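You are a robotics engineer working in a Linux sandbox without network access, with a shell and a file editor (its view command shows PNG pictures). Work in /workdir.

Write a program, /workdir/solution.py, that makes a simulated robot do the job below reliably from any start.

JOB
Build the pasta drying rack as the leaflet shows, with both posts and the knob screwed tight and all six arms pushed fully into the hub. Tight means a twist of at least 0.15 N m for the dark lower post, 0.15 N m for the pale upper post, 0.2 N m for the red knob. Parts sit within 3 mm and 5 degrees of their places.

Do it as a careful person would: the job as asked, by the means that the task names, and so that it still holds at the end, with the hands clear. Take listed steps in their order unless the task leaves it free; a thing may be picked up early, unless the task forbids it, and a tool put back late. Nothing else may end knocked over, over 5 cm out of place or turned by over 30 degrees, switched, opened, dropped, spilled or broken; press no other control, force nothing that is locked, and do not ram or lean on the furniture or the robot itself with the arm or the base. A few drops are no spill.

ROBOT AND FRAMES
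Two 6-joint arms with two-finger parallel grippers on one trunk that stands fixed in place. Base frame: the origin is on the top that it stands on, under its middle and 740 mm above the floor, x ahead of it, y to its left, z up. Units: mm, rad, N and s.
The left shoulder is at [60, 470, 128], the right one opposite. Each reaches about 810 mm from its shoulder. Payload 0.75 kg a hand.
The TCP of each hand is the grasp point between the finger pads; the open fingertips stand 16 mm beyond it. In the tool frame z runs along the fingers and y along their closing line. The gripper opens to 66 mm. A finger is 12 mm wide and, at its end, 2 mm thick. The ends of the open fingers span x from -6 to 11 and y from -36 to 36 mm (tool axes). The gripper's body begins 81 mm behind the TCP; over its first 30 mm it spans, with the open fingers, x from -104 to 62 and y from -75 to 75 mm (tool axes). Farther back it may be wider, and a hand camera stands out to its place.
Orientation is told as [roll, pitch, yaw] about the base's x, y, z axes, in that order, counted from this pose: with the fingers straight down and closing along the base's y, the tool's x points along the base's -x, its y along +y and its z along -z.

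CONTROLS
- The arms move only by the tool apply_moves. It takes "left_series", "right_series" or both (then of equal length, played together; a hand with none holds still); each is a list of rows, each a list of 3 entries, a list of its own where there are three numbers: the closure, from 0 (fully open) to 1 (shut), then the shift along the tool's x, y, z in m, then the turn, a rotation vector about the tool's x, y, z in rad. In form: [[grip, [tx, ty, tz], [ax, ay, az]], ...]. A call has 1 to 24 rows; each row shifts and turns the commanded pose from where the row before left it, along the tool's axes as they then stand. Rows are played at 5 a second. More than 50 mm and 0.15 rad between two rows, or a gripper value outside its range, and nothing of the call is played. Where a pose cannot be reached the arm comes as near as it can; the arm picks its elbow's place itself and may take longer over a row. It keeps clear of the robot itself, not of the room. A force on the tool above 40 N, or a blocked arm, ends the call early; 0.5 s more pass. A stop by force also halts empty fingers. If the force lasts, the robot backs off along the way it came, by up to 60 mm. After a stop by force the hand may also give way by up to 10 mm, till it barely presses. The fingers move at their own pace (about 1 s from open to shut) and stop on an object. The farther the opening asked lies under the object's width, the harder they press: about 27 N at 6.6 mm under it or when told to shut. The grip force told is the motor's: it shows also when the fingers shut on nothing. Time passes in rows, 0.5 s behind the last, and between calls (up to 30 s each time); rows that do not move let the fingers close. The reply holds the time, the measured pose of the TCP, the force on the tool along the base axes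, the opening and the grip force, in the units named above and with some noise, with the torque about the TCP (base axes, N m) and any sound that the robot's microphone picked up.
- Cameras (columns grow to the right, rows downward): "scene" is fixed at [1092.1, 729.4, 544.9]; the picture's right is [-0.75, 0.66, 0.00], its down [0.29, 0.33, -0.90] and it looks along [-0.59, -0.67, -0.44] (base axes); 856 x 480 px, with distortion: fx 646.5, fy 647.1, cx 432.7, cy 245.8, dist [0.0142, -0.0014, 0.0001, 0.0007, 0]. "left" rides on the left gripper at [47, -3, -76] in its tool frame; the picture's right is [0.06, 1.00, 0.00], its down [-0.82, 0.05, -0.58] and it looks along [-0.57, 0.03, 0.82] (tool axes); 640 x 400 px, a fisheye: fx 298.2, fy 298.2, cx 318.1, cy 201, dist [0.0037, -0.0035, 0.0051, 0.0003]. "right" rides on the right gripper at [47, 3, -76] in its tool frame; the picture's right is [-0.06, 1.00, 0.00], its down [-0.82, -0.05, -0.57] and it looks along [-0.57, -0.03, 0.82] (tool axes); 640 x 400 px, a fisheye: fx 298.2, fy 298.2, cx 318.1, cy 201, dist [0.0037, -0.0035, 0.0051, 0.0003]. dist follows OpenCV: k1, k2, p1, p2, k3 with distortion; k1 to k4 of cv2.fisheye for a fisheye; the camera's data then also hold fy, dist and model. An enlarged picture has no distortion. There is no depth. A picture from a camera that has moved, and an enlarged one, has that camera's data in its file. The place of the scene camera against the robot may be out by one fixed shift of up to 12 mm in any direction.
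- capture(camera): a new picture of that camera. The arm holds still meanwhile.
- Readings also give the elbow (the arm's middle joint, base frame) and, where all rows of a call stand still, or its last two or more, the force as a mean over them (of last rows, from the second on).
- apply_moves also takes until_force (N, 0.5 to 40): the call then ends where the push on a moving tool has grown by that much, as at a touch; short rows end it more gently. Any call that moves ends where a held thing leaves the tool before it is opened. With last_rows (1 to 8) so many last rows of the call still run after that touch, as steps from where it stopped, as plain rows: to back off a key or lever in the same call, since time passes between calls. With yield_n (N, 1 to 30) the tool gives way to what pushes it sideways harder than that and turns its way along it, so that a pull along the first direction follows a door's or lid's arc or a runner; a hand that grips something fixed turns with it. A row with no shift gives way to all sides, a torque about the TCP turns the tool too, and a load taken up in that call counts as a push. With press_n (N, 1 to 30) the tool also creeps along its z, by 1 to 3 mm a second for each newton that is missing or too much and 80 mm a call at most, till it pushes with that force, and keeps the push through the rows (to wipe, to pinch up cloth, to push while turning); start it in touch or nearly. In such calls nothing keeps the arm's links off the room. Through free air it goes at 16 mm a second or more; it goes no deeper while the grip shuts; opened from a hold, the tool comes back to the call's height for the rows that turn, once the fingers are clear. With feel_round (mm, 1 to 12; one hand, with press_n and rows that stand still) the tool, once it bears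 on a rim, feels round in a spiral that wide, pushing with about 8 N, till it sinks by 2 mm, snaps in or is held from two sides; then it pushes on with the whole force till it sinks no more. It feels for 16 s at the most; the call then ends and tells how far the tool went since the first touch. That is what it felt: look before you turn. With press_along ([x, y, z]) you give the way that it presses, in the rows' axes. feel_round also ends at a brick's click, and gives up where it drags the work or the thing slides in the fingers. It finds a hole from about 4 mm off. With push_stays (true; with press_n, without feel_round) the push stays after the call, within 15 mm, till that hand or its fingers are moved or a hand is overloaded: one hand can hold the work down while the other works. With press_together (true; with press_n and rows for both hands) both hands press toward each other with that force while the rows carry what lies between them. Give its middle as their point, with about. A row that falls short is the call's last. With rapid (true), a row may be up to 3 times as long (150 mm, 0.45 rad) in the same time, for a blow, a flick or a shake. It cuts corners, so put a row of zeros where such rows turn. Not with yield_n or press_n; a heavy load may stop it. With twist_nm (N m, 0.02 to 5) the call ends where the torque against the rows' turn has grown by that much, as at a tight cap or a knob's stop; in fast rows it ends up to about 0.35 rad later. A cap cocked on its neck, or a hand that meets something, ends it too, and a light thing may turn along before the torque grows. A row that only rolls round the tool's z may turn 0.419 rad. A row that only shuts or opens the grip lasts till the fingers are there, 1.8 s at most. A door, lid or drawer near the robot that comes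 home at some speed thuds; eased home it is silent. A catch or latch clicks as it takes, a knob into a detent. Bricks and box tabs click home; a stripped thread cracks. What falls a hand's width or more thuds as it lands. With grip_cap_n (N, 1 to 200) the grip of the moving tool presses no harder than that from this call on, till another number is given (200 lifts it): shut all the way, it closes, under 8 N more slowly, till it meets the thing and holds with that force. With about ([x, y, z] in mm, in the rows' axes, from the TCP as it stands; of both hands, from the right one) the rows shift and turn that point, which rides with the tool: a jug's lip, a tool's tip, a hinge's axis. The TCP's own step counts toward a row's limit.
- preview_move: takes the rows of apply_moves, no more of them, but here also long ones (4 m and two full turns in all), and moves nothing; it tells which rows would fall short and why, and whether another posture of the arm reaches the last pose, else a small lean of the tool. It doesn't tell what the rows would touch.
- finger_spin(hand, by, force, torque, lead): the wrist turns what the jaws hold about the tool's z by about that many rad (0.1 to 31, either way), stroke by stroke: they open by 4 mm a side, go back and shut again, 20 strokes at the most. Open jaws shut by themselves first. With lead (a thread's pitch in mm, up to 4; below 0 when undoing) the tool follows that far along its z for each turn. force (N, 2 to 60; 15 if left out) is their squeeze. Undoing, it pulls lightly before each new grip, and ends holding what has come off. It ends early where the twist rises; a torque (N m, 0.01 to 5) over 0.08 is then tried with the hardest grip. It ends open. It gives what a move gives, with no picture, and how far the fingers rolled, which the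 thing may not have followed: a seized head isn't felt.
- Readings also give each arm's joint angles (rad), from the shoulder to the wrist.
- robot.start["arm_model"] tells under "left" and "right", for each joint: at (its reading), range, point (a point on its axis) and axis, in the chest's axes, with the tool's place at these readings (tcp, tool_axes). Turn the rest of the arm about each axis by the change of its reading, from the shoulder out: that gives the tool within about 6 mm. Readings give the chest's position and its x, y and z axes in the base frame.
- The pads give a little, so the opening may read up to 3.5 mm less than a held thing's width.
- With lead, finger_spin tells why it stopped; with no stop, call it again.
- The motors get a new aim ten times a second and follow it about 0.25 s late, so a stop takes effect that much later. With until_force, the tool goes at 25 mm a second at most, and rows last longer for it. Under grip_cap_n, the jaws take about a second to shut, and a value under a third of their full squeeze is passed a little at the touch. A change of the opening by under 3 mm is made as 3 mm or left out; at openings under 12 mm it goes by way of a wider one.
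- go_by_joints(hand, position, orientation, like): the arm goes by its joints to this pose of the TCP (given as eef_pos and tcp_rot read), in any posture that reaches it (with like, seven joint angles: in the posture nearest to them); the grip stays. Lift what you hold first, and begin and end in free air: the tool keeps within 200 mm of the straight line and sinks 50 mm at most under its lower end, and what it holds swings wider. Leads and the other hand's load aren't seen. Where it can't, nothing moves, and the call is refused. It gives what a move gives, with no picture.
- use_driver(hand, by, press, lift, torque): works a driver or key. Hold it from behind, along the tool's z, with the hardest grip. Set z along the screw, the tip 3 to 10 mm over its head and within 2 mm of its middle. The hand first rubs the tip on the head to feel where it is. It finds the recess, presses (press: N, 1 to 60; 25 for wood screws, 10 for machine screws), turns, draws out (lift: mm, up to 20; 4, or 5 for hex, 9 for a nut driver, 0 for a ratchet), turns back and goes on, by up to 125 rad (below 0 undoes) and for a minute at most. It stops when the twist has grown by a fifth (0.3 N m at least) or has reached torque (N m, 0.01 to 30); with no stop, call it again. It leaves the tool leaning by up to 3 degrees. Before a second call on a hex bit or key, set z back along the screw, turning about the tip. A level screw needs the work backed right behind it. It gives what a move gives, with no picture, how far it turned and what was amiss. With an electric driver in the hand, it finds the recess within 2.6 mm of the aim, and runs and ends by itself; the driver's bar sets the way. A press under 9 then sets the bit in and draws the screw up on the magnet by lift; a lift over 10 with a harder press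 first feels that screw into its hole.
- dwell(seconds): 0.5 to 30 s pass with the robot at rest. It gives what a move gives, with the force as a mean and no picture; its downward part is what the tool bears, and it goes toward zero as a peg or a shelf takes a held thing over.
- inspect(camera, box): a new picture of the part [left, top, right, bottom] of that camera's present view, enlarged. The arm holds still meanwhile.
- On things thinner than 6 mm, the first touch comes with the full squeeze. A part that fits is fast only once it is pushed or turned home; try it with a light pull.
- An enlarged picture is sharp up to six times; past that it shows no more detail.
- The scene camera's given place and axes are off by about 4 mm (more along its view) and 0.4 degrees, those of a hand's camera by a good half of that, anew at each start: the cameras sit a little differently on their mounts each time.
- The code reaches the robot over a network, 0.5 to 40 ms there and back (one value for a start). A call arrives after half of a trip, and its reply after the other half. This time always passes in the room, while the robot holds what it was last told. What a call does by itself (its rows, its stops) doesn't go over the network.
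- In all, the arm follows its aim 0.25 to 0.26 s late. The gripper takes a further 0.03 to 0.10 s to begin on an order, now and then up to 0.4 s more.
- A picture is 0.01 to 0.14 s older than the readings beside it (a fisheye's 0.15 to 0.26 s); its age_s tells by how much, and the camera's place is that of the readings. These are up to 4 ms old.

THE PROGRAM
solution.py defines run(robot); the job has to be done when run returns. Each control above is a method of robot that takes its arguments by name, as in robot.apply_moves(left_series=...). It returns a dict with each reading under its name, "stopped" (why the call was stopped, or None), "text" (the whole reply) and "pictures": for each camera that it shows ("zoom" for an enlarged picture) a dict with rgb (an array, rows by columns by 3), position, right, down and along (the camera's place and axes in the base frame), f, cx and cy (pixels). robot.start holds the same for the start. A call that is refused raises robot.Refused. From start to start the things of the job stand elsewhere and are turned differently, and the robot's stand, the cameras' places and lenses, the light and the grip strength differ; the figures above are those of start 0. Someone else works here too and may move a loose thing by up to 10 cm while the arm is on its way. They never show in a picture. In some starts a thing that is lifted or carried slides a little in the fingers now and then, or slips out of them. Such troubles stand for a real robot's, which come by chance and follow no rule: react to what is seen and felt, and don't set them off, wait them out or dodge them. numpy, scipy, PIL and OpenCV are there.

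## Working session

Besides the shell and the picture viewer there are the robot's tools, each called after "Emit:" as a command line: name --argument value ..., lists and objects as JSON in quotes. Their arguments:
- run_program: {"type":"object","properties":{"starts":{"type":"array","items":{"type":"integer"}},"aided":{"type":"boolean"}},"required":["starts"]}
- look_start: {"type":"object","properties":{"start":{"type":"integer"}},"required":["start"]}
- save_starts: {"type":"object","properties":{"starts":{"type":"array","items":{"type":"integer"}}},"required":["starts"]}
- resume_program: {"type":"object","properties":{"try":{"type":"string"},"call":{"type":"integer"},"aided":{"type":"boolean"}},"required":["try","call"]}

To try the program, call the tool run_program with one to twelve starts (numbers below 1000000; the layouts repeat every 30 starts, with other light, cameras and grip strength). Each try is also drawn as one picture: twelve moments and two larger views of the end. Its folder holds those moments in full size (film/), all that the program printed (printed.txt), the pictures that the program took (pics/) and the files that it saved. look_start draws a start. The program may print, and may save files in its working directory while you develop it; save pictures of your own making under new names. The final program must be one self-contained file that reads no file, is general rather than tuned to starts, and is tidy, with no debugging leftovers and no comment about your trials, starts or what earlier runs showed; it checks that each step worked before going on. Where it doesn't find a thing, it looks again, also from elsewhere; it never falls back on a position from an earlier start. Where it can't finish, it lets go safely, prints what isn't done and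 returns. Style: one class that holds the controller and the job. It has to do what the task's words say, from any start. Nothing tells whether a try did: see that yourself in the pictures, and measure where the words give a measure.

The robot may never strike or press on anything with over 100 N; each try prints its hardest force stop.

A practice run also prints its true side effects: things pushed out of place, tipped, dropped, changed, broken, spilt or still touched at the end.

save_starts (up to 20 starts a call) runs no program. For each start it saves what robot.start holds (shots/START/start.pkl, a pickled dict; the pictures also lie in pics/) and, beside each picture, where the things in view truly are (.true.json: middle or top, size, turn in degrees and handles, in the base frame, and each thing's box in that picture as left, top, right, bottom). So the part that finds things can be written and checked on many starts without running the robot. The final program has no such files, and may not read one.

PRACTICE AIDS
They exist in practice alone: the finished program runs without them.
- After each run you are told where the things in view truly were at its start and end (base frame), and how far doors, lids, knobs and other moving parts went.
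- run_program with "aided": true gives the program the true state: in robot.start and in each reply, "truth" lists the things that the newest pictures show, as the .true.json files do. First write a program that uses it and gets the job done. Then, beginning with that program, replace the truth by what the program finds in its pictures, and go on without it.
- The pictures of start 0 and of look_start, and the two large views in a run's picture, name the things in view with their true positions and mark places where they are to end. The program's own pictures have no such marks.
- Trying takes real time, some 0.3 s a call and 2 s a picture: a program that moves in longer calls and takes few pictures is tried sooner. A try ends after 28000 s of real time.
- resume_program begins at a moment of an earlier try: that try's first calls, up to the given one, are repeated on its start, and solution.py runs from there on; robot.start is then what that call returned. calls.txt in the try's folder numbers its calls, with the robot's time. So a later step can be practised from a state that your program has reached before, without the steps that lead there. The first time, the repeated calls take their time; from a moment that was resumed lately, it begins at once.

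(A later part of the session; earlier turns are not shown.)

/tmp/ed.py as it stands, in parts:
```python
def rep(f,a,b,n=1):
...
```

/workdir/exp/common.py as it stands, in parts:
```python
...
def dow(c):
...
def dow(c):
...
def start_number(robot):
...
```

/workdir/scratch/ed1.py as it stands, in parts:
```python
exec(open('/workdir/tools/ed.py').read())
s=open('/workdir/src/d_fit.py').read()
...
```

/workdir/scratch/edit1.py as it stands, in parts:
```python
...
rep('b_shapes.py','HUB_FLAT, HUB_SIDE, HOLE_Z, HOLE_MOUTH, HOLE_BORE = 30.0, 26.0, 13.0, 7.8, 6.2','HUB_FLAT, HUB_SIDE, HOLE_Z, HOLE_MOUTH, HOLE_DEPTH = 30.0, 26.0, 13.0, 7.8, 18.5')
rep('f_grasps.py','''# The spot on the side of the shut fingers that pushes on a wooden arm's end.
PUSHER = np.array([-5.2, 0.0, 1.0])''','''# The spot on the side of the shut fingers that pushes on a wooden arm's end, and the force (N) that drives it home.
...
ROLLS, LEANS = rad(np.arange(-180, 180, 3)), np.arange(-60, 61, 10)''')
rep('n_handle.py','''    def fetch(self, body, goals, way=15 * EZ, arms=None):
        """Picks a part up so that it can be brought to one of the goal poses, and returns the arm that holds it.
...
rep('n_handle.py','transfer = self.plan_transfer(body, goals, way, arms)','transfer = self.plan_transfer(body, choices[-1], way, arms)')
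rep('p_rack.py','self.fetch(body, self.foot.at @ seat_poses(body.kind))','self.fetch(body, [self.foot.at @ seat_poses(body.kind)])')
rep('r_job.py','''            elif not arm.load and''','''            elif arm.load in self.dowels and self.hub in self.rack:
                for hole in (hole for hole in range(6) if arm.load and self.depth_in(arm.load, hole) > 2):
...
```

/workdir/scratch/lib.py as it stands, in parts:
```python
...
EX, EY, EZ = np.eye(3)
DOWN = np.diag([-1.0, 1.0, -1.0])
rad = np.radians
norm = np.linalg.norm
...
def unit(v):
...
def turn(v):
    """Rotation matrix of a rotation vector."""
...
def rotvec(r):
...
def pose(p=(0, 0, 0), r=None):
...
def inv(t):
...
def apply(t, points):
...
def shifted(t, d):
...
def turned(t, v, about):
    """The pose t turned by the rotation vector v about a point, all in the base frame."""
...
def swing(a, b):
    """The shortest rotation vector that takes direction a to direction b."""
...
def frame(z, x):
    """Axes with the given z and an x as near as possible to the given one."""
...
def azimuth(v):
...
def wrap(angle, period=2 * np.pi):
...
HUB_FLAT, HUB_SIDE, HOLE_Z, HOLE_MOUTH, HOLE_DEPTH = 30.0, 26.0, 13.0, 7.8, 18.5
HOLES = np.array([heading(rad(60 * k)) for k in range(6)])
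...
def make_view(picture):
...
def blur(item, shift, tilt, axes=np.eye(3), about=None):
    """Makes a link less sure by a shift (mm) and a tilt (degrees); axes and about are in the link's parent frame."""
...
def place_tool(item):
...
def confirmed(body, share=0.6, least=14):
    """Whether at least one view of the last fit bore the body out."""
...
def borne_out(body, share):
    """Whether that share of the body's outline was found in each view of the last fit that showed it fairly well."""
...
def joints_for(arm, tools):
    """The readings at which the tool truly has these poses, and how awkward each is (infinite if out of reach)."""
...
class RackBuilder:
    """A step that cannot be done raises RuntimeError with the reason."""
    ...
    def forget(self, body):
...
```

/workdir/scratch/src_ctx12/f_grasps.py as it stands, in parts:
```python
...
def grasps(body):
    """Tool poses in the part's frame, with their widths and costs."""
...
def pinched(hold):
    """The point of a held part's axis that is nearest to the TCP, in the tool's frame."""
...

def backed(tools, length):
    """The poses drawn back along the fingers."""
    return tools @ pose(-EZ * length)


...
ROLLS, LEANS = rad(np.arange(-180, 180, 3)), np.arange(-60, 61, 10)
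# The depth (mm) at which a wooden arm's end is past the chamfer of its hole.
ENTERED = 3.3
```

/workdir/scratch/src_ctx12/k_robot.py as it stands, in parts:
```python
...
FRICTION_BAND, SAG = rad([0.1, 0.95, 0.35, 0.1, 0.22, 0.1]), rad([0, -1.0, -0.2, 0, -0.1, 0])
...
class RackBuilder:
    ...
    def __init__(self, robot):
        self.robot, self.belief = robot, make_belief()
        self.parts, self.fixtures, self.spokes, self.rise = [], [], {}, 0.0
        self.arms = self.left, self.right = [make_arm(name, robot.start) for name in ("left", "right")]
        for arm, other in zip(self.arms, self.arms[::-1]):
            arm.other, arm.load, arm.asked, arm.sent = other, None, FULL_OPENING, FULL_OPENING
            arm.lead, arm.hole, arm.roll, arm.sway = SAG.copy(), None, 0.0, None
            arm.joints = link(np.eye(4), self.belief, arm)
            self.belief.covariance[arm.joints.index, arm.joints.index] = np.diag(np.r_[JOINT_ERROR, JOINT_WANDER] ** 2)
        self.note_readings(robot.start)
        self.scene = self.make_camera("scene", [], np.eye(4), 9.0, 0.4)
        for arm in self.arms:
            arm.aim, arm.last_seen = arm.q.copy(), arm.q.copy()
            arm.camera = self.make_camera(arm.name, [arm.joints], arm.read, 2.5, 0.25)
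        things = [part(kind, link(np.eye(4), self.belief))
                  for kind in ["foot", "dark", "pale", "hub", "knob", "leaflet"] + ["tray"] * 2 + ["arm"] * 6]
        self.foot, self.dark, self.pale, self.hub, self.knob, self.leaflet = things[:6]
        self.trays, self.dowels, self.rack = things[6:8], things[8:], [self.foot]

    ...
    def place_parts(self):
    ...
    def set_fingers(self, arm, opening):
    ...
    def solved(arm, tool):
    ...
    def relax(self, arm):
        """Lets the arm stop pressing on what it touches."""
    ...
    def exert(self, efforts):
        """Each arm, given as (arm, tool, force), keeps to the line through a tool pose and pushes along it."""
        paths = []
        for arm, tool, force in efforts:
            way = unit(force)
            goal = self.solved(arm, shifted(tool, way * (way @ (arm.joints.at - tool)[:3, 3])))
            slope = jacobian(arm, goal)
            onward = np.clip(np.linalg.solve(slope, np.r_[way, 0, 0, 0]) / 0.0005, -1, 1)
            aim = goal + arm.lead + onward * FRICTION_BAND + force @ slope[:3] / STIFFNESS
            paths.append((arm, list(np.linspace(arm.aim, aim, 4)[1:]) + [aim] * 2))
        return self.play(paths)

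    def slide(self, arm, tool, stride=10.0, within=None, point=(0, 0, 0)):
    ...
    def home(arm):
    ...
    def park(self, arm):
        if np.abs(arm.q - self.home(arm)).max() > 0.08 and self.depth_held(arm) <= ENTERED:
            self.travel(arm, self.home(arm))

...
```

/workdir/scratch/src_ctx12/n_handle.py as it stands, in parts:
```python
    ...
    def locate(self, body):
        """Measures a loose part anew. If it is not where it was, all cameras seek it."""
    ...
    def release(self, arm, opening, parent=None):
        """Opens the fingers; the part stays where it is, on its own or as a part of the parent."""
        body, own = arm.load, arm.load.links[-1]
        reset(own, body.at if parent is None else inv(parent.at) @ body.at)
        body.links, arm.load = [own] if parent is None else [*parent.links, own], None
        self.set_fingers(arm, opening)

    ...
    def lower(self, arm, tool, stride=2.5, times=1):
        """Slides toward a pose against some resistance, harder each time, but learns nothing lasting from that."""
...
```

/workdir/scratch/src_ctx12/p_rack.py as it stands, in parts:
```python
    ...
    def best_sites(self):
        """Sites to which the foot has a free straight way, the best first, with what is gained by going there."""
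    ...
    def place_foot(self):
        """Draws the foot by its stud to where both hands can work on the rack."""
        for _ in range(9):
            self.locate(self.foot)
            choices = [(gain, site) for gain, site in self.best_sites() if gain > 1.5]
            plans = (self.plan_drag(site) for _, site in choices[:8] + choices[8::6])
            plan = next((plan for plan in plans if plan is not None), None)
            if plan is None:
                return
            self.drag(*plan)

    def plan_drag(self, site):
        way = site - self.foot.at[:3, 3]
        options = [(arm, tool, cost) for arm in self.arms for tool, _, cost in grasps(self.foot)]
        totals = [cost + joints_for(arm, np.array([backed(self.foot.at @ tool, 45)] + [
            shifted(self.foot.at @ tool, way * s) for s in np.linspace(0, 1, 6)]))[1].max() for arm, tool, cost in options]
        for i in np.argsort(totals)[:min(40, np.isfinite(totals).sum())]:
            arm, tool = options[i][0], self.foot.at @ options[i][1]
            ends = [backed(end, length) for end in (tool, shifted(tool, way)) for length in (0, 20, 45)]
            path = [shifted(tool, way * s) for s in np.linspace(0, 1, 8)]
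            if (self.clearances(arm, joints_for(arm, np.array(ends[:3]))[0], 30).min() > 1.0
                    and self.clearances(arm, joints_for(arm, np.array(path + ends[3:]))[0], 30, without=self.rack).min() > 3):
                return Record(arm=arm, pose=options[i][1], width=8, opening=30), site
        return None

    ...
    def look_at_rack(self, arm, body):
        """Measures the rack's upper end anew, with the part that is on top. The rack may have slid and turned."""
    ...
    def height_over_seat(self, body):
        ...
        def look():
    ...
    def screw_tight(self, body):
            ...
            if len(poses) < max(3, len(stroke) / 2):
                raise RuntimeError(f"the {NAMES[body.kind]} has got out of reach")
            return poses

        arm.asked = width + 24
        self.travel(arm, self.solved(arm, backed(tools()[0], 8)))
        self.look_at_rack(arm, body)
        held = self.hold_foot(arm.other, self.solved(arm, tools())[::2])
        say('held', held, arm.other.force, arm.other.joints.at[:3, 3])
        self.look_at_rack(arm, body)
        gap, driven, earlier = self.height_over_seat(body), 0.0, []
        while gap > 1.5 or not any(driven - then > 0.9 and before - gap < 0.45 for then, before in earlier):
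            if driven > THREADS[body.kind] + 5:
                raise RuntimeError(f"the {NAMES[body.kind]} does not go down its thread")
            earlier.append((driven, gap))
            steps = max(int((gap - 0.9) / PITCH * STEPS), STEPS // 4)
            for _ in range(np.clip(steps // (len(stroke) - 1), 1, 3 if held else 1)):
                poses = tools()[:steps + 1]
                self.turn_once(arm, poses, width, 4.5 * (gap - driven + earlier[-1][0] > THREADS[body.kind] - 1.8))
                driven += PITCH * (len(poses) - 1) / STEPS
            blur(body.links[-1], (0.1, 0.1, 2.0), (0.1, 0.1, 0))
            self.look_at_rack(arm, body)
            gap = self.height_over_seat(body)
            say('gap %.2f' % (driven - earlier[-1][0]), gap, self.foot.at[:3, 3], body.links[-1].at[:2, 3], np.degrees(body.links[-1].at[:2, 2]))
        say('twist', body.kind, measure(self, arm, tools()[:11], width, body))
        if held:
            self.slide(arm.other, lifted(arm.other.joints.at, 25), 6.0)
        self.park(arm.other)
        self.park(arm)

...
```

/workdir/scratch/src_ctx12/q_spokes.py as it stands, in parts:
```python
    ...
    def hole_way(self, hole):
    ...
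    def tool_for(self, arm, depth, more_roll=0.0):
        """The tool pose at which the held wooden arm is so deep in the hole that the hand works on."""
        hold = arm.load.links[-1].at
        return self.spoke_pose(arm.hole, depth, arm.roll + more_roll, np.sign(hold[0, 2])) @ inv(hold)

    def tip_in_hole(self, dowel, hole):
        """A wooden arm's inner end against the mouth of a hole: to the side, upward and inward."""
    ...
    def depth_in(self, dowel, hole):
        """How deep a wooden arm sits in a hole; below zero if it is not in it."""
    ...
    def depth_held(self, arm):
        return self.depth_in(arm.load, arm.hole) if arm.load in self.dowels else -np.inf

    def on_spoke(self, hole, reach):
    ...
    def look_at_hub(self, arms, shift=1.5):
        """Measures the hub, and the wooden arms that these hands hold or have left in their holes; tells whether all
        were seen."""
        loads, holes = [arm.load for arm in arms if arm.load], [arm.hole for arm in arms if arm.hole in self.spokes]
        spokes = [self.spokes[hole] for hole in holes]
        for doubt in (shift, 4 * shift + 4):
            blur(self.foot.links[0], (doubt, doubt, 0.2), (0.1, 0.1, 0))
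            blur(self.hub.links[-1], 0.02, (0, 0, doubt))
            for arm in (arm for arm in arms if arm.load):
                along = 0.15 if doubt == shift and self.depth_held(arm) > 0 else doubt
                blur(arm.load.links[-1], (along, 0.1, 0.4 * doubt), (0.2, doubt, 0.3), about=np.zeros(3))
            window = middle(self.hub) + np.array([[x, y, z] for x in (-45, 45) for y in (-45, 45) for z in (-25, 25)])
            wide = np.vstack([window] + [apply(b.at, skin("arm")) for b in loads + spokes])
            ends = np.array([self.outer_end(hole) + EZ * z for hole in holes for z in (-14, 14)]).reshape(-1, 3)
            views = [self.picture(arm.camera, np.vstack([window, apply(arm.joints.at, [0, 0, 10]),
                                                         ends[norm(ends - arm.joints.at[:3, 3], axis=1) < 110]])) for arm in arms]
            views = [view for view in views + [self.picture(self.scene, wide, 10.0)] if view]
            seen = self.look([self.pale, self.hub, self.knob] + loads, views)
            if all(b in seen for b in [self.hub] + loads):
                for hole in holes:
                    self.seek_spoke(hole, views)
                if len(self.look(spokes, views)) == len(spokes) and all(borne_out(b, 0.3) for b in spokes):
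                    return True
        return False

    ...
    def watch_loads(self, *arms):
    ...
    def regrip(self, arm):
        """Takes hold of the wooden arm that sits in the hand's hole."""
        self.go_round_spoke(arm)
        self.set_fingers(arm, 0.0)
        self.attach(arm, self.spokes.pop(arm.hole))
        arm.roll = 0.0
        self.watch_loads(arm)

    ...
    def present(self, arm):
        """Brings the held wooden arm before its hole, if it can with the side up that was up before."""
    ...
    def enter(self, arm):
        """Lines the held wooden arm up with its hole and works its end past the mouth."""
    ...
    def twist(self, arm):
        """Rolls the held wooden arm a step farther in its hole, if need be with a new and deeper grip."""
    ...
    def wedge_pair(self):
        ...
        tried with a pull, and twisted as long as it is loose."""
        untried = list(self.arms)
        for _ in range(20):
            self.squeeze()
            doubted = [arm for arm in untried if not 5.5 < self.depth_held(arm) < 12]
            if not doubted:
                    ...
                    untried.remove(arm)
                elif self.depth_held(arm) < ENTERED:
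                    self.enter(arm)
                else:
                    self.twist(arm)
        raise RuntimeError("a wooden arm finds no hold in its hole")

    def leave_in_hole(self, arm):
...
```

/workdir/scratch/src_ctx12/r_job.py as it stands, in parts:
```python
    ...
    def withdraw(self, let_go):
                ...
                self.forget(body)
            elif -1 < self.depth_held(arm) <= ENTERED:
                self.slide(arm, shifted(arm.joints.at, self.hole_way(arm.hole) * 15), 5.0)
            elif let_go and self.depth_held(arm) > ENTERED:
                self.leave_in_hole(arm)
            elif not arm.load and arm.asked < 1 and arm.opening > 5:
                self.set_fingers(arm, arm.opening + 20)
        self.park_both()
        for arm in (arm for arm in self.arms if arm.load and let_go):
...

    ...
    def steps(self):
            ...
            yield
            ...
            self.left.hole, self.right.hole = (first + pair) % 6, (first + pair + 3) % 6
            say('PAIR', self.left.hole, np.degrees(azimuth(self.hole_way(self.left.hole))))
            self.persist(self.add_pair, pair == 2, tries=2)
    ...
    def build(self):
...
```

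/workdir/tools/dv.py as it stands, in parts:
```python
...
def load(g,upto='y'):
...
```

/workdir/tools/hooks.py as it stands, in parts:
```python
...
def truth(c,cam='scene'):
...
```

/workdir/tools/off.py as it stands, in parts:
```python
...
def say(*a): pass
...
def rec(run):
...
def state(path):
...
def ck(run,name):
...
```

View /workdir/scratch/v.jpg

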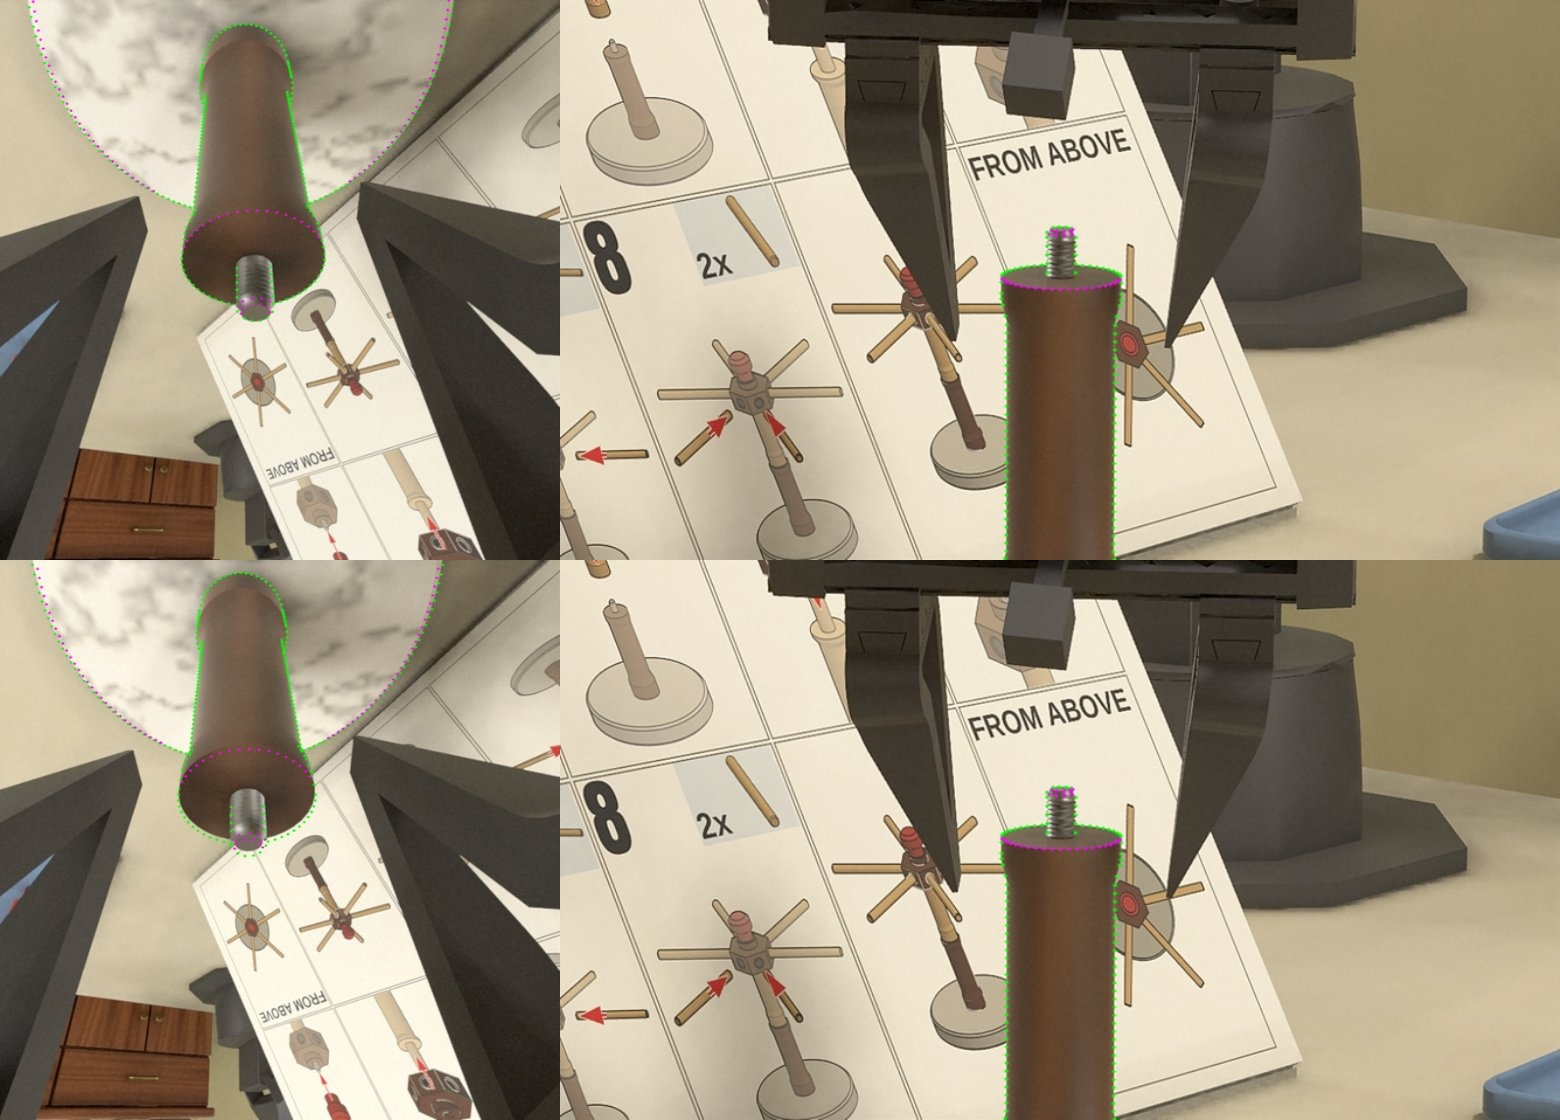

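```bash
cd /workdir; cat > scratch/t50.py <<'E'
exec(open("/workdir/tools/off.py").read())
for run in ('029_start38','029_start60','029_start73','029_start64'):
    D='/workdir/runs/'+run; R=rec(run); S=pickle.load(open(D+'/start.pkl','rb'))
    F=[f for f in sorted(glob.glob(D+'/pics/*.json'),key=lambda f:int(os.path.basename(f).split('_')[0])) if not os.path.basename(f).startswith('000') and 'true' not in f]
    rd=lambda d,h: pose(d[h+'_eef_pos'],Rotation.from_euler('xyz',d[h+'_tcp_rot']).as_matrix()@DOWN)
    M={h:inv(rd(S,h))@make_view(S['pictures'][h]).told for h in ('left','right')}
    k=0; last=S; out=[]; ln=0
    for d in R:
        if 'left_eef_pos' in d: last=d; ln=d['n']
        if d['call'] in('inspect','capture'):
            j=json.load(open(F[k])); k+=1; h=d['kw']['camera']
            if h!='scene':
                j['rgb']=np.zeros((2,2,3)); t=make_view(j).told@inv(M[h]); e=t[:3,3]-rd(last,h)[:3,3]
                out.append((d['n'],d['n']-ln,norm(e),e[2],np.degrees(norm(rotvec(inv(t)@rd(last,h))))))
    o=np.array(out); print(run,len(o),'mm pct 50/75/90/99',np.percentile(o[:,2],[50,75,90,99]),'deg',np.percentile(o[:,4],[50,90,99]),'first only',np.percentile(o[o[:,1]==1,2],[50,75,90,99]))
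    print('  big:',[(int(r[0]),int(r[1]),round(r[3],1)) for r in o if r[2]>1.2][:40])
    print([k for k in R[100].keys()], R[100]['text'][:300]) if run.endswith('38') else 0
E
python3 scratch/t50.py | cut -c1-900
```

```text
029_start38 208 mm pct 50/75/90/99 [1.52 2.27 2.54 2.99] deg [0.18 0.26 0.31] first only [1.52 2.27 2.58 2.96]
  big: [(16, 1, np.float64(0.3)), (24, 1, np.float64(0.0)), (26, 1, np.float64(-0.1)), (60, 1, np.float64(0.1)), (64, 1, np.float64(0.1)), (68, 1, np.float64(-0.2)), (72, 1, np.float64(0.1)), (79, 1, np.float64(-0.0)), (88, 1, np.float64(-0.2)), (93, 1, np.float64(0.3)), (101, 1, np.float64(0.3)), (103, 3, np.float64(2.9)), (111, 1, np.float64(0.0)), (118, 1, np.float64(0.2)), (124, 1, np.float64(-0.1)), (134, 1, np.float64(-0.1)), (142, 1, np.float64(0.1)), (146, 1, np.float64(0.2)), (152, 1, np.float64(0.0)), (161, 1, np.float64(0.3)), (195, 1, np.float64(0.4)), (200, 1, np.float64(0.5)), (205, 1, np.float64(0.5)), (211, 2, np.float64(0.3)), (216, 2, np.float64(0.1)), (226, 2, np.float64(0.3)), (231, 2, np.float64(0.3)), (237, 1, np.float64(0.5)), (245, 1, np.float64(0.0)), (261, 1, np.float64(0.3)), (273, 1, np.float64(0.1)), (290, 1, np.float64(0.3)), (307, 1, np.float64(0.5)), (312,
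['stopped', 'text', '1.43 times; it has an f, cx and cy of its own', 'call', 'real', 'kw', 'n', 'aim', 'q', 'lead'] 1.43 times; it has an f, cx and cy of its own
029_start60 204 mm pct 50/75/90/99 [2.03 2.95 3.11 3.29] deg [0.22 0.29 0.32] first only [2.05 2.95 3.12 3.31]
  big: [(16, 1, np.float64(-0.1)), (24, 1, np.float64(0.1)), (26, 1, np.float64(-0.1)), (29, 1, np.float64(0.0)), (62, 1, np.float64(0.2)), (73, 1, np.float64(0.1)), (83, 1, np.float64(0.2)), (84, 2, np.float64(-0.5)), (95, 1, np.float64(0.0)), (96, 2, np.float64(-0.6)), (100, 1, np.float64(0.1)), (101, 2, np.float64(-0.6)), (108, 1, np.float64(-0.0)), (110, 3, np.float64(-1.1)), (117, 1, np.float64(-0.1)), (124, 1, np.float64(0.3)), (130, 1, np.float64(0.1)), (136, 1, np.float64(0.4)), (143, 1, np.float64(-0.2)), (149, 1, np.float64(0.4)), (154, 1, np.float64(-0.2)), (160, 1, np.float64(0.3)), (166, 1, np.float64(-0.3)), (172, 1, np.float64(0.2)), (177, 1, np.float64(0.1)), (182, 1, np.float64(0.0)), (191, 1, np.float64(-0.0)), (195, 1, np.float64(-0.1)), (224, 1, np.float64(0.3)), (230, 1, np.float64(0.4)), (237, 1, np.float64(0.4)), (242, 1, np.float64(-0.0)), (243, 2, np.float64(0.1)
029_start73 223 mm pct 50/75/90/99 [0.89 2.01 2.54 2.98] deg [0.11 0.16 0.21] first only [0.87 1.59 2.37 2.72]
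  big: [(16, 1, np.float64(0.3)), (24, 1, np.float64(0.2)), (26, 1, np.float64(-0.3)), (29, 1, np.float64(-0.3)), (56, 1, np.float64(0.9)), (65, 1, np.float64(0.8)), (76, 1, np.float64(0.6)), (83, 1, np.float64(0.5)), (89, 1, np.float64(0.7)), (96, 1, np.float64(0.9)), (107, 1, np.float64(0.8)), (113, 1, np.float64(0.8)), (119, 1, np.float64(0.7)), (124, 1, np.float64(0.7)), (133, 1, np.float64(0.9)), (144, 1, np.float64(0.8)), (149, 1, np.float64(0.9)), (247, 1, np.float64(0.2)), (254, 1, np.float64(0.3)), (260, 2, np.float64(0.8)), (267, 2, np.float64(0.8)), (275, 2, np.float64(0.7)), (280, 2, np.float64(0.7)), (387, 1, np.float64(-0.8)), (391, 1, np.float64(-1.0)), (397, 1, np.float64(-0.8)), (403, 1, np.float64(-0.7)), (409, 1, np.float64(-0.9)), (422, 1, np.float64(-0.9)), (427, 1, np.float64(-0.8)), (476, 1, np.float64(1.1)), (477, 2, np.float64(0.8)), (484, 1, np.float64(1.2)), (4
029_start64 243 mm pct 50/75/90/99 [1.12 2.68 3.01 3.35] deg [0.08 0.12 0.18] first only [1.02 2.43 2.85 3.23]
  big: [(24, 1, np.float64(-0.0)), (26, 1, np.float64(-0.0)), (29, 1, np.float64(-0.1)), (34, 1, np.float64(0.6)), (39, 1, np.float64(0.8)), (50, 1, np.float64(0.7)), (61, 1, np.float64(0.6)), (64, 1, np.float64(0.6)), (68, 1, np.float64(0.7)), (73, 1, np.float64(1.0)), (84, 1, np.float64(0.8)), (96, 1, np.float64(0.9)), (100, 1, np.float64(0.4)), (106, 1, np.float64(0.8)), (118, 1, np.float64(0.8)), (122, 1, np.float64(0.9)), (128, 1, np.float64(1.0)), (136, 1, np.float64(0.9)), (140, 1, np.float64(0.7)), (148, 1, np.float64(0.6)), (157, 1, np.float64(1.0)), (161, 1, np.float64(0.8)), (167, 1, np.float64(0.9)), (179, 1, np.float64(1.0)), (184, 1, np.float64(0.8)), (193, 3, np.float64(-1.0)), (318, 2, np.float64(1.2)), (324, 2, np.float64(0.8)), (336, 2, np.float64(0.8)), (341,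 2, np.float64(0.8)), (413, 1, np.float64(-0.7)), (454, 1, np.float64(-0.2)), (458, 1, np.float64(-0.1)), (462, 
```

```bash
cd /workdir; cat > scratch/t50.py <<'E'
exec(open("/workdir/tools/off.py").read())
for run in ('029_start38','029_start60','029_start73','029_start64'):
    D='/workdir/runs/'+run; R=rec(run); S=pickle.load(open(D+'/start.pkl','rb'))
    F=[f for f in sorted(glob.glob(D+'/pics/*.json'),key=lambda f:int(os.path.basename(f).split('_')[0])) if not os.path.basename(f).startswith('000') and 'true' not in f]
    rd=lambda d,h: pose(d[h+'_eef_pos'],Rotation.from_euler('xyz',d[h+'_tcp_rot']).as_matrix()@DOWN)
    k=0; last=S; out={'left':[],'right':[]}; ln=0
    for d in R:
        if 'left_eef_pos' in d: last=d; ln=d['n']
        if d['call'] in('inspect','capture'):
            j=json.load(open(F[k])); k+=1; h=d['kw']['camera']
            if h!='scene':
                j['rgb']=np.zeros((2,2,3)); out[h].append((d['n'],d['n']-ln,rd(last,h),make_view(j).told,d['call']))
    for h,o in out.items():
        A=np.vstack([np.hstack([x[2][:3,:3],np.eye(3)]) for x in o]); b=np.concatenate([(x[3]-x[2])[:3,3] for x in o]); w=np.ones(len(b))
        for _ in range(5): s=np.linalg.lstsq(A*w[:,None],b*w,rcond=None)[0]; e=b-A@s; w=1/np.hypot(1,e/.15)
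        e=e.reshape(-1,3); n=norm(e,axis=1); gap=np.array([x[1] for x in o])
        print(run,h,s,'res gap1',np.percentile(n[gap==1],[50,90,99]),'gap2',np.percentile(n[gap==2],[50,90,100]) if (gap==2).any() else '','gap>2',np.percentile(n[gap>2],[50,90,100]) if (gap>2).any() else '',(gap>2).sum())
        print('    ',[(x[0],x[1],round(float(z),1)) for x,z,m in zip(o,e[:,2],n) if m>0.7])
print([d for d in R if d['call']=='capture'][0].keys())
E
python3 scratch/t50.py | cut -c1-600
```

```text
029_start38 left [ 47.06  -2.82 -75.69   0.5   -0.23   0.73] res gap1 [0.23 0.4  0.52] gap2 [0.29 0.35 0.36] gap>2  0
     []
029_start38 right [ 47.01   2.83 -75.75  -0.28   1.25   0.65] res gap1 [0.27 0.4  0.55] gap2 [0.24 0.39 0.43] gap>2 [2.6 2.6 2.6] 1
     [(103, 3, 2.6)]
029_start60 left [ 47.04  -2.77 -75.67   0.53  -0.46   0.94] res gap1 [0.23 0.39 0.49] gap2 [0.23 0.33 0.34] gap>2  0
     []
029_start60 right [ 47.05   2.79 -75.68   0.12   1.63   0.95] res gap1 [0.26 0.4  0.48] gap2 [0.27 0.44 0.52] gap>2 [1.24 1.24 1.24] 1
     [(110, 3, -1.1)]
029_start73 left [ 47.    -2.83 -75.65   0.13   0.84   1.14] res gap1 [0.27 0.41 0.51] gap2 [0.27 0.32 0.34] gap>2  0
     []
029_start73 right [ 46.98   2.87 -75.67  -1.71  -0.72   1.12] res gap1 [0.22 0.4  0.45] gap2 [0.27 0.43 0.9 ] gap>2  0
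     [(821, 2, -0.1), (1199, 2, 0.8)]
029_start64 left [ 47.04  -2.87 -75.59   0.7   -0.01   0.99] res gap1 [0.27 0.46 0.61] gap2 [0.21 0.32 0.39] gap>2 [0.36 0.9  1.04] 3
     [(193, 3, -1.0)]
029_start64 right [ 46.99   2.82 -75.59  -0.69   1.41   1.04] res gap1 [0.26 0.35 0.51] gap2 [0.24 0.37 0.59] gap>2  0
     []
dict_keys(['stopped', 'text', 'taken', 'call', 'real', 'kw', 'n', 'aim', 'q', 'lead'])
```

```bash
cd /workdir; cat > scratch/ed2.py <<'E'
exec(open('/workdir/tools/ed.py').read())
rep('p_rack.py','''        say('held', held, arm.other.force, arm.other.joints.at[:3, 3])
        self.look_at_rack(arm, body)
''','''        say('held', held, arm.other.force, arm.other.joints.at[:3, 3])
        if held:
            self.look_at_rack(arm, body)
''')
rep('p_rack.py',"            gap = self.height_over_seat(body)\n","            gap = max(self.height_over_seat(body), gap - driven + earlier[-1][0] - 0.4)\n")
rep('p_rack.py',"for _ in range(9):\n            self.locate(self.foot)","for _ in range(20):\n            self.locate(self.foot)")
rep('p_rack.py','''    def plan_drag(self, site):
        way = site - self.foot.at[:3, 3]
        options = [(arm, tool, cost) for arm in self.arms for tool, _, cost in grasps(self.foot)]
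''','''    def plan_drag(self, site):
        """A grasp of the foot's stud that takes it to a site, if it can by the push of one pad rather than by friction."""
        way = site - self.foot.at[:3, 3]
        options = [(arm, tool, cost - 6 * (unit(way) @ (self.foot.at @ tool)[:3, 1]) ** 2)
                   for arm in self.arms for tool, _, cost in grasps(self.foot)]
''')
rep('k_robot.py',"arm.lead, arm.hole, arm.roll, arm.sway = SAG.copy(), None, 0.0, None","arm.lead, arm.hole, arm.inside, arm.roll, arm.sway = SAG.copy(), None, False, 0.0, None")
rep('k_robot.py','''            goal = self.solved(arm, shifted(tool, way * (way @ (arm.joints.at - tool)[:3, 3])))
''','''            goal, cost = joints_for(arm, shifted(tool, way * (way @ (arm.joints.at - tool)[:3, 3])))
            goal = goal if np.isfinite(cost) else arm.q
''')
rep('k_robot.py',"and self.depth_held(arm) <= ENTERED:","and not arm.inside:")
rep('n_handle.py',"body.links, arm.load = [own] if parent is None else [*parent.links, own], None","body.links, arm.load, arm.inside = [own] if parent is None else [*parent.links, own], None, False")
rep('q_spokes.py','''        """The tool pose at which the held wooden arm is so deep in the hole that the hand works on."""
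        hold = arm.load.links[-1].at
''','''        """The tool pose at which the held wooden arm is so deep in the hole that the hand works on. Once its end is
        inside, the hand keeps its usual slant and lets it pivot between the pads."""
        hold = pivoted(arm.load.links[-1].at, INWARD) if arm.inside else arm.load.links[-1].at
''')
rep('q_spokes.py','''        return self.depth_in(arm.load, arm.hole) if arm.load in self.dowels else -np.inf
''','''        return self.tip_in_hole(arm.load, arm.hole)[2] if arm.inside else self.depth_in(arm.load, arm.hole)
''')
rep('q_spokes.py','''        loads, holes = [arm.load for arm in arms if arm.load], [arm.hole for arm in arms if arm.hole in self.spokes]
        spokes = [self.spokes[hole] for hole in holes]
''','''        holders, holes = [arm for arm in arms if arm.load], [arm.hole for arm in arms if arm.hole in self.spokes]
        loads, spokes = [arm.load for arm in holders], [self.spokes[hole] for hole in holes]
''')
rep('q_spokes.py','''            for arm in (arm for arm in arms if arm.load):
                along = 0.15 if doubt == shift and self.depth_held(arm) > 0 else doubt
                blur(arm.load.links[-1], (along, 0.1, 0.4 * doubt), (0.2, doubt, 0.3), about=np.zeros(3))
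''','''            for arm in holders:
                hold, along = arm.load.links[-1], 0.15 if doubt == shift and self.depth_held(arm) > 0 else doubt
                if arm.inside:
                    mouth = apply(inv(arm.joints.at) @ self.hub.at, HOLES[arm.hole] * (HUB_FLAT - 3) + EZ * HOLE_Z)
                    hold.at = pivoted(hold.at, mouth - pinched(hold.at))
                blur(hold, (along, 0.1, 0.4 * doubt), (0.2, doubt / (1 + arm.inside), 0.3), about=np.zeros(3))
''')
rep('q_spokes.py','''            if all(b in seen for b in [self.hub] + loads):
''','''            for arm in holders if self.hub in seen else ():
                arm.inside = bool(self.depth_held(arm) > ENTERED)
            if all(b in seen for b in [self.hub] + loads):
''')
rep('q_spokes.py','''                if len(self.look(spokes, views)) == len(spokes) and all(borne_out(b, 0.3) for b in spokes):
                    return True''','''                seen = self.look(spokes, views)
                if all(b in seen and (borne_out(b, 0.3) or confirmed(b, 0.85, 100)) for b in spokes):
                    return True''')
rep('q_spokes.py',"        arm.roll = 0.0\n        self.watch_loads(arm)","        arm.inside, arm.roll = True, 0.0\n        self.watch_loads(arm)")
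rep('q_spokes.py',"                elif self.depth_held(arm) < ENTERED:\n                    self.enter(arm)\n                else:\n                    self.twist(arm)","                elif arm.inside:\n                    self.twist(arm)\n                else:\n                    self.enter(arm)")
rep('q_spokes.py',"            elif self.depth_held(arm) < ENTERED:\n                self.present(arm)","            elif not arm.inside:\n                self.present(arm)")
rep('f_grasps.py','''def backed(tools, length):''','''def pivoted(hold, toward):
    """A held wooden arm turned between the pads till its inner end points along a direction of the tool's frame."""
    inward = -hold[:3, 2] * np.sign(hold[0, 2])
    return turned(hold, swing(inward * [1, 0, 1], toward * [1, 0, 1]), pinched(hold))


def backed(tools, length):''')
rep('f_grasps.py','''# The depth (mm) at which a wooden arm's end is past the chamfer of its hole.
ENTERED = 3.3''','''# The depth (mm) at which a wooden arm's end is past the chamfer of its hole, and the way to that end as it is held.
ENTERED, INWARD = 3.3, turn(EY * rad(20)) @ -EX''')
rep('r_job.py','''            elif -1 < self.depth_held(arm) <= ENTERED:
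                self.slide(arm, shifted(arm.joints.at, self.hole_way(arm.hole) * 15), 5.0)
            elif let_go and self.depth_held(arm) > ENTERED:
                self.leave_in_hole(arm)
            elif not arm.load and arm.asked < 1 and arm.opening > 5:
                self.set_fingers(arm, arm.opening + 20)
''','''            elif arm.load in self.dowels and not arm.inside and norm(self.tip_in_hole(arm.load, arm.hole)) < 15:
                self.lower(arm, shifted(arm.joints.at, self.hole_way(arm.hole) * 15), 5.0)
                self.look_at_hub([arm], 2.5)
            elif not arm.load and arm.asked < 1 and arm.opening > 5:
                self.set_fingers(arm, arm.opening + 20)
            if arm.inside and let_go:
                self.relax(arm)
                self.leave_in_hole(arm)
''')
E
python3 scratch/ed2.py; grep -n "depth_held" src/*.py | cut -c1-150; cat > scratch/t51.py <<'E'
exec(open("/workdir/tools/off.py").read())
print(INWARD)
c=ck('029_start38','dark'); 
import copy
c,a=state('/workdir/scratch/rp_029_start38_102.pkl')
c.rack=[c.foot]; c.forget(c.dark)
for h in c.arms: h.q=c.home(h); place_tool(h.joints); h.inside=False
for t in c.trays+c.dowels+[c.pale,c.hub,c.knob]: c.forget(t)
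for p in ((624,-35),(600,-40),(560,-35),(520,-33),(486,-33),(600,100),(600,-150)):
    c.foot.links[0].at[:2,3]=p; c.place_parts()
    ch=[(g,s) for g,s in c.best_sites() if g>1.5]
    plan=next((pl for pl in (c.plan_drag(s) for _,s in ch[:8]+ch[8::6]) if pl is not None),None)
    if plan: T=c.foot.at@plan[0].pose; print(p,plan[0].arm.name,plan[1],'tilt %.0f'%np.degrees(np.arccos(-T[2,2])),'y.w %.2f'%abs(T[:3,1]@unit(plan[1]-c.foot.at[:3,3])),inv(plan[0].pose)[:3,3])
E
python3 scratch/t51.py
```

```text
src/q_spokes.py:28:    def depth_held(self, arm):
src/q_spokes.py:76:                hold, along = arm.load.links[-1], 0.15 if doubt == shift and self.depth_held(arm) > 0 else doubt
src/q_spokes.py:89:                arm.inside = bool(self.depth_held(arm) > ENTERED)
src/q_spokes.py:172:        return self.depth_held(arm)
src/q_spokes.py:178:            for depth in (-6, -3) if self.depth_held(arm) < 0 else ():
src/q_spokes.py:193:            depth = self.depth_held(arm)
src/q_spokes.py:207:        depth, rest = self.depth_held(arm), self.hub.at[:3, 3]
src/q_spokes.py:231:            doubted = [arm for arm in untried if not 5.5 < self.depth_held(arm) < 12]
[-0.94  0.    0.34]
(624, -35) right [410.     0.    -0.15] tilt 63 y.w 1.00 [32.85 -0.   26.21]
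(600, -40) right [410.     0.    -0.15] tilt 50 y.w 1.00 [-22.66  -0.    29.53]
(560, -35) right [410.     0.    -0.15] tilt 40 y.w 1.00 [24.53 -0.   36.66]
(520, -33) right [410.     0.    -0.15] tilt 30 y.w 1.00 [19.75 -0.   40.01]
(486, -33) right [410.     0.    -0.15] tilt 20 y.w 0.99 [14.46 -0.   42.48]
(600, 100) left [410.     0.    -0.15] tilt 30 y.w 1.00 [19.75 -0.   40.01]
(600, -150) right [410.     0.    -0.15] tilt 30 y.w 0.99 [19.75 -0.   40.01]
```

```bash
cd /workdir; cat tools/build.py; grep -n "^def dow" tools/*.py exp/*.py | head; python3 - <<'E'
import json,glob
f=glob.glob('/workdir/shots/0/pics/*scene.true.json')[0]; j=json.load(open(f)); j=j['things'] if isinstance(j,dict) else j
print([t['name'] for t in j])
E
cat tools/mocks.sh
```

```text
# usage: build.py exp.py [upto]  -> solution.py = library + dev hooks + experiment
import sys; sys.path.insert(0,'/workdir/tools'); import dv
src=dv.source(sys.argv[2] if len(sys.argv)>2 else 'y')
out=src+'\n'+open('/workdir/tools/draw.py').read()+'\n'+open('/workdir/tools/hooks.py').read()+'\n'+open('/workdir/exp/common.py').read()+'\n'+open(sys.argv[1]).read()
compile(out,'s','exec'); open('/workdir/solution.py','w').write(out)
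exp/common.py:34:def dow(c):
exp/common.py:38:def dow(c):
exp/e20.py:3:def dow(c):
['marble foot', 'six-sided hub', 'wooden arm', 'wooden arm', 'wooden arm', 'wooden arm', 'wooden arm', 'wooden arm', 'dark lower post', 'pale upper post', 'red knob', 'pasta drying rack leaflet', 'blue parts tray']
#!/bin/bash
# tools/mocks.sh N... : runs the mock on each, prints troubles
for n in "$@"; do echo $n; done | xargs -P 2 -I{} sh -c 'MOCKDIR=/workdir/scratch/mock{} timeout 500 python3 /workdir/tools/mock.py {} 2>&1 | tail -1 > /tmp/mock{}.out; grep "^\[.*\(TROUBLE\|skipped\|explore\|transfer\)\|^[A-Za-z]*Error" /workdir/scratch/mock{}/log.txt | cut -c1-110 | tr "\n" ";" | cut -c1-500 >> /tmp/mock{}.out'
for n in "$@"; do cat /tmp/mock$n.out | tr "\n" " "; echo; done
```

```bash
cd /workdir; cat >> exp/common.py <<'E'
def yaws(c):
    T=truth(c); y=[next((t['yaw'] for t in T if w in t['name']),np.nan) for w in ('foot','dark','pale','hub','knob')]
    return 'yaws',y,'rel',[float(wrap(b-a,360)) for a,b in zip(y,y[1:])],'knob-pale',float(wrap(y[4]-y[2],360))
E
python3 - <<'E'
exec(open('/workdir/tools/ed.py').read())
rep('r_job.py',"say('PAIR', self.left.hole, np.degrees(azimuth(self.hole_way(self.left.hole))))","say('PAIR', self.left.hole, np.degrees(azimuth(self.hole_way(self.left.hole))), *yaws(self))")
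E
cat > exp/e25.py <<'E'
def main(robot):
    global OVERLAY
    c=RackBuilder(robot); n=start_number(robot); say('start',n); OVERLAY=True
    c.build(); say('END',dow(c),*yaws(c))
E
python3 tools/build.py exp/e25.py; tools/mocks.sh 1 2 7 8
```

```text
1 sim 1743 calls 699 real 20 hand gap 35.0 [78] explore left 2 0.3s;[117] explore left 2 0.0s;[398] TROUBLE straighten mock Traceback (most recent call last):;RuntimeError: mock;[402] TROUBLE straighten mock Traceback (most recent call last):;RuntimeError: mock;[404] TROUBLE straighten mock ;[404] TROUBLE add_pair mock Traceback (most recent call last):;RuntimeError: mock; 
2 sim 1635 calls 640 real 16 hand gap 37.0 
7 sim 1679 calls 650 real 21 hand gap 35.0 [30] explore left 2 0.2s;[63] explore left 2 0.1s;[81] explore left 2 0.5s;[120] explore left 2 0.2s;[389] TROUBLE straighten mock Traceback (most recent call last):;RuntimeError: mock;[393] TROUBLE straighten mock Traceback (most recent call last):;RuntimeError: mock;[395] TROUBLE straighten mock ;[395] TROUBLE add_pair mock Traceback (most recent call last):;RuntimeError: mock; 
8 sim 1602 calls 618 real 23 hand gap 35.0 [28] explore right 1 0.1s;[86] explore left 2 0.2s; 
```

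```bash
cd /workdir && ls runs | tail -5 && wc -l solution.py && python3 -c "import ast;ast.parse(open('solution.py').read());print('ok')"
```

```text
029_start69
029_start72
029_start73
029_start75
029_start78
2750 solution.py
ok
```

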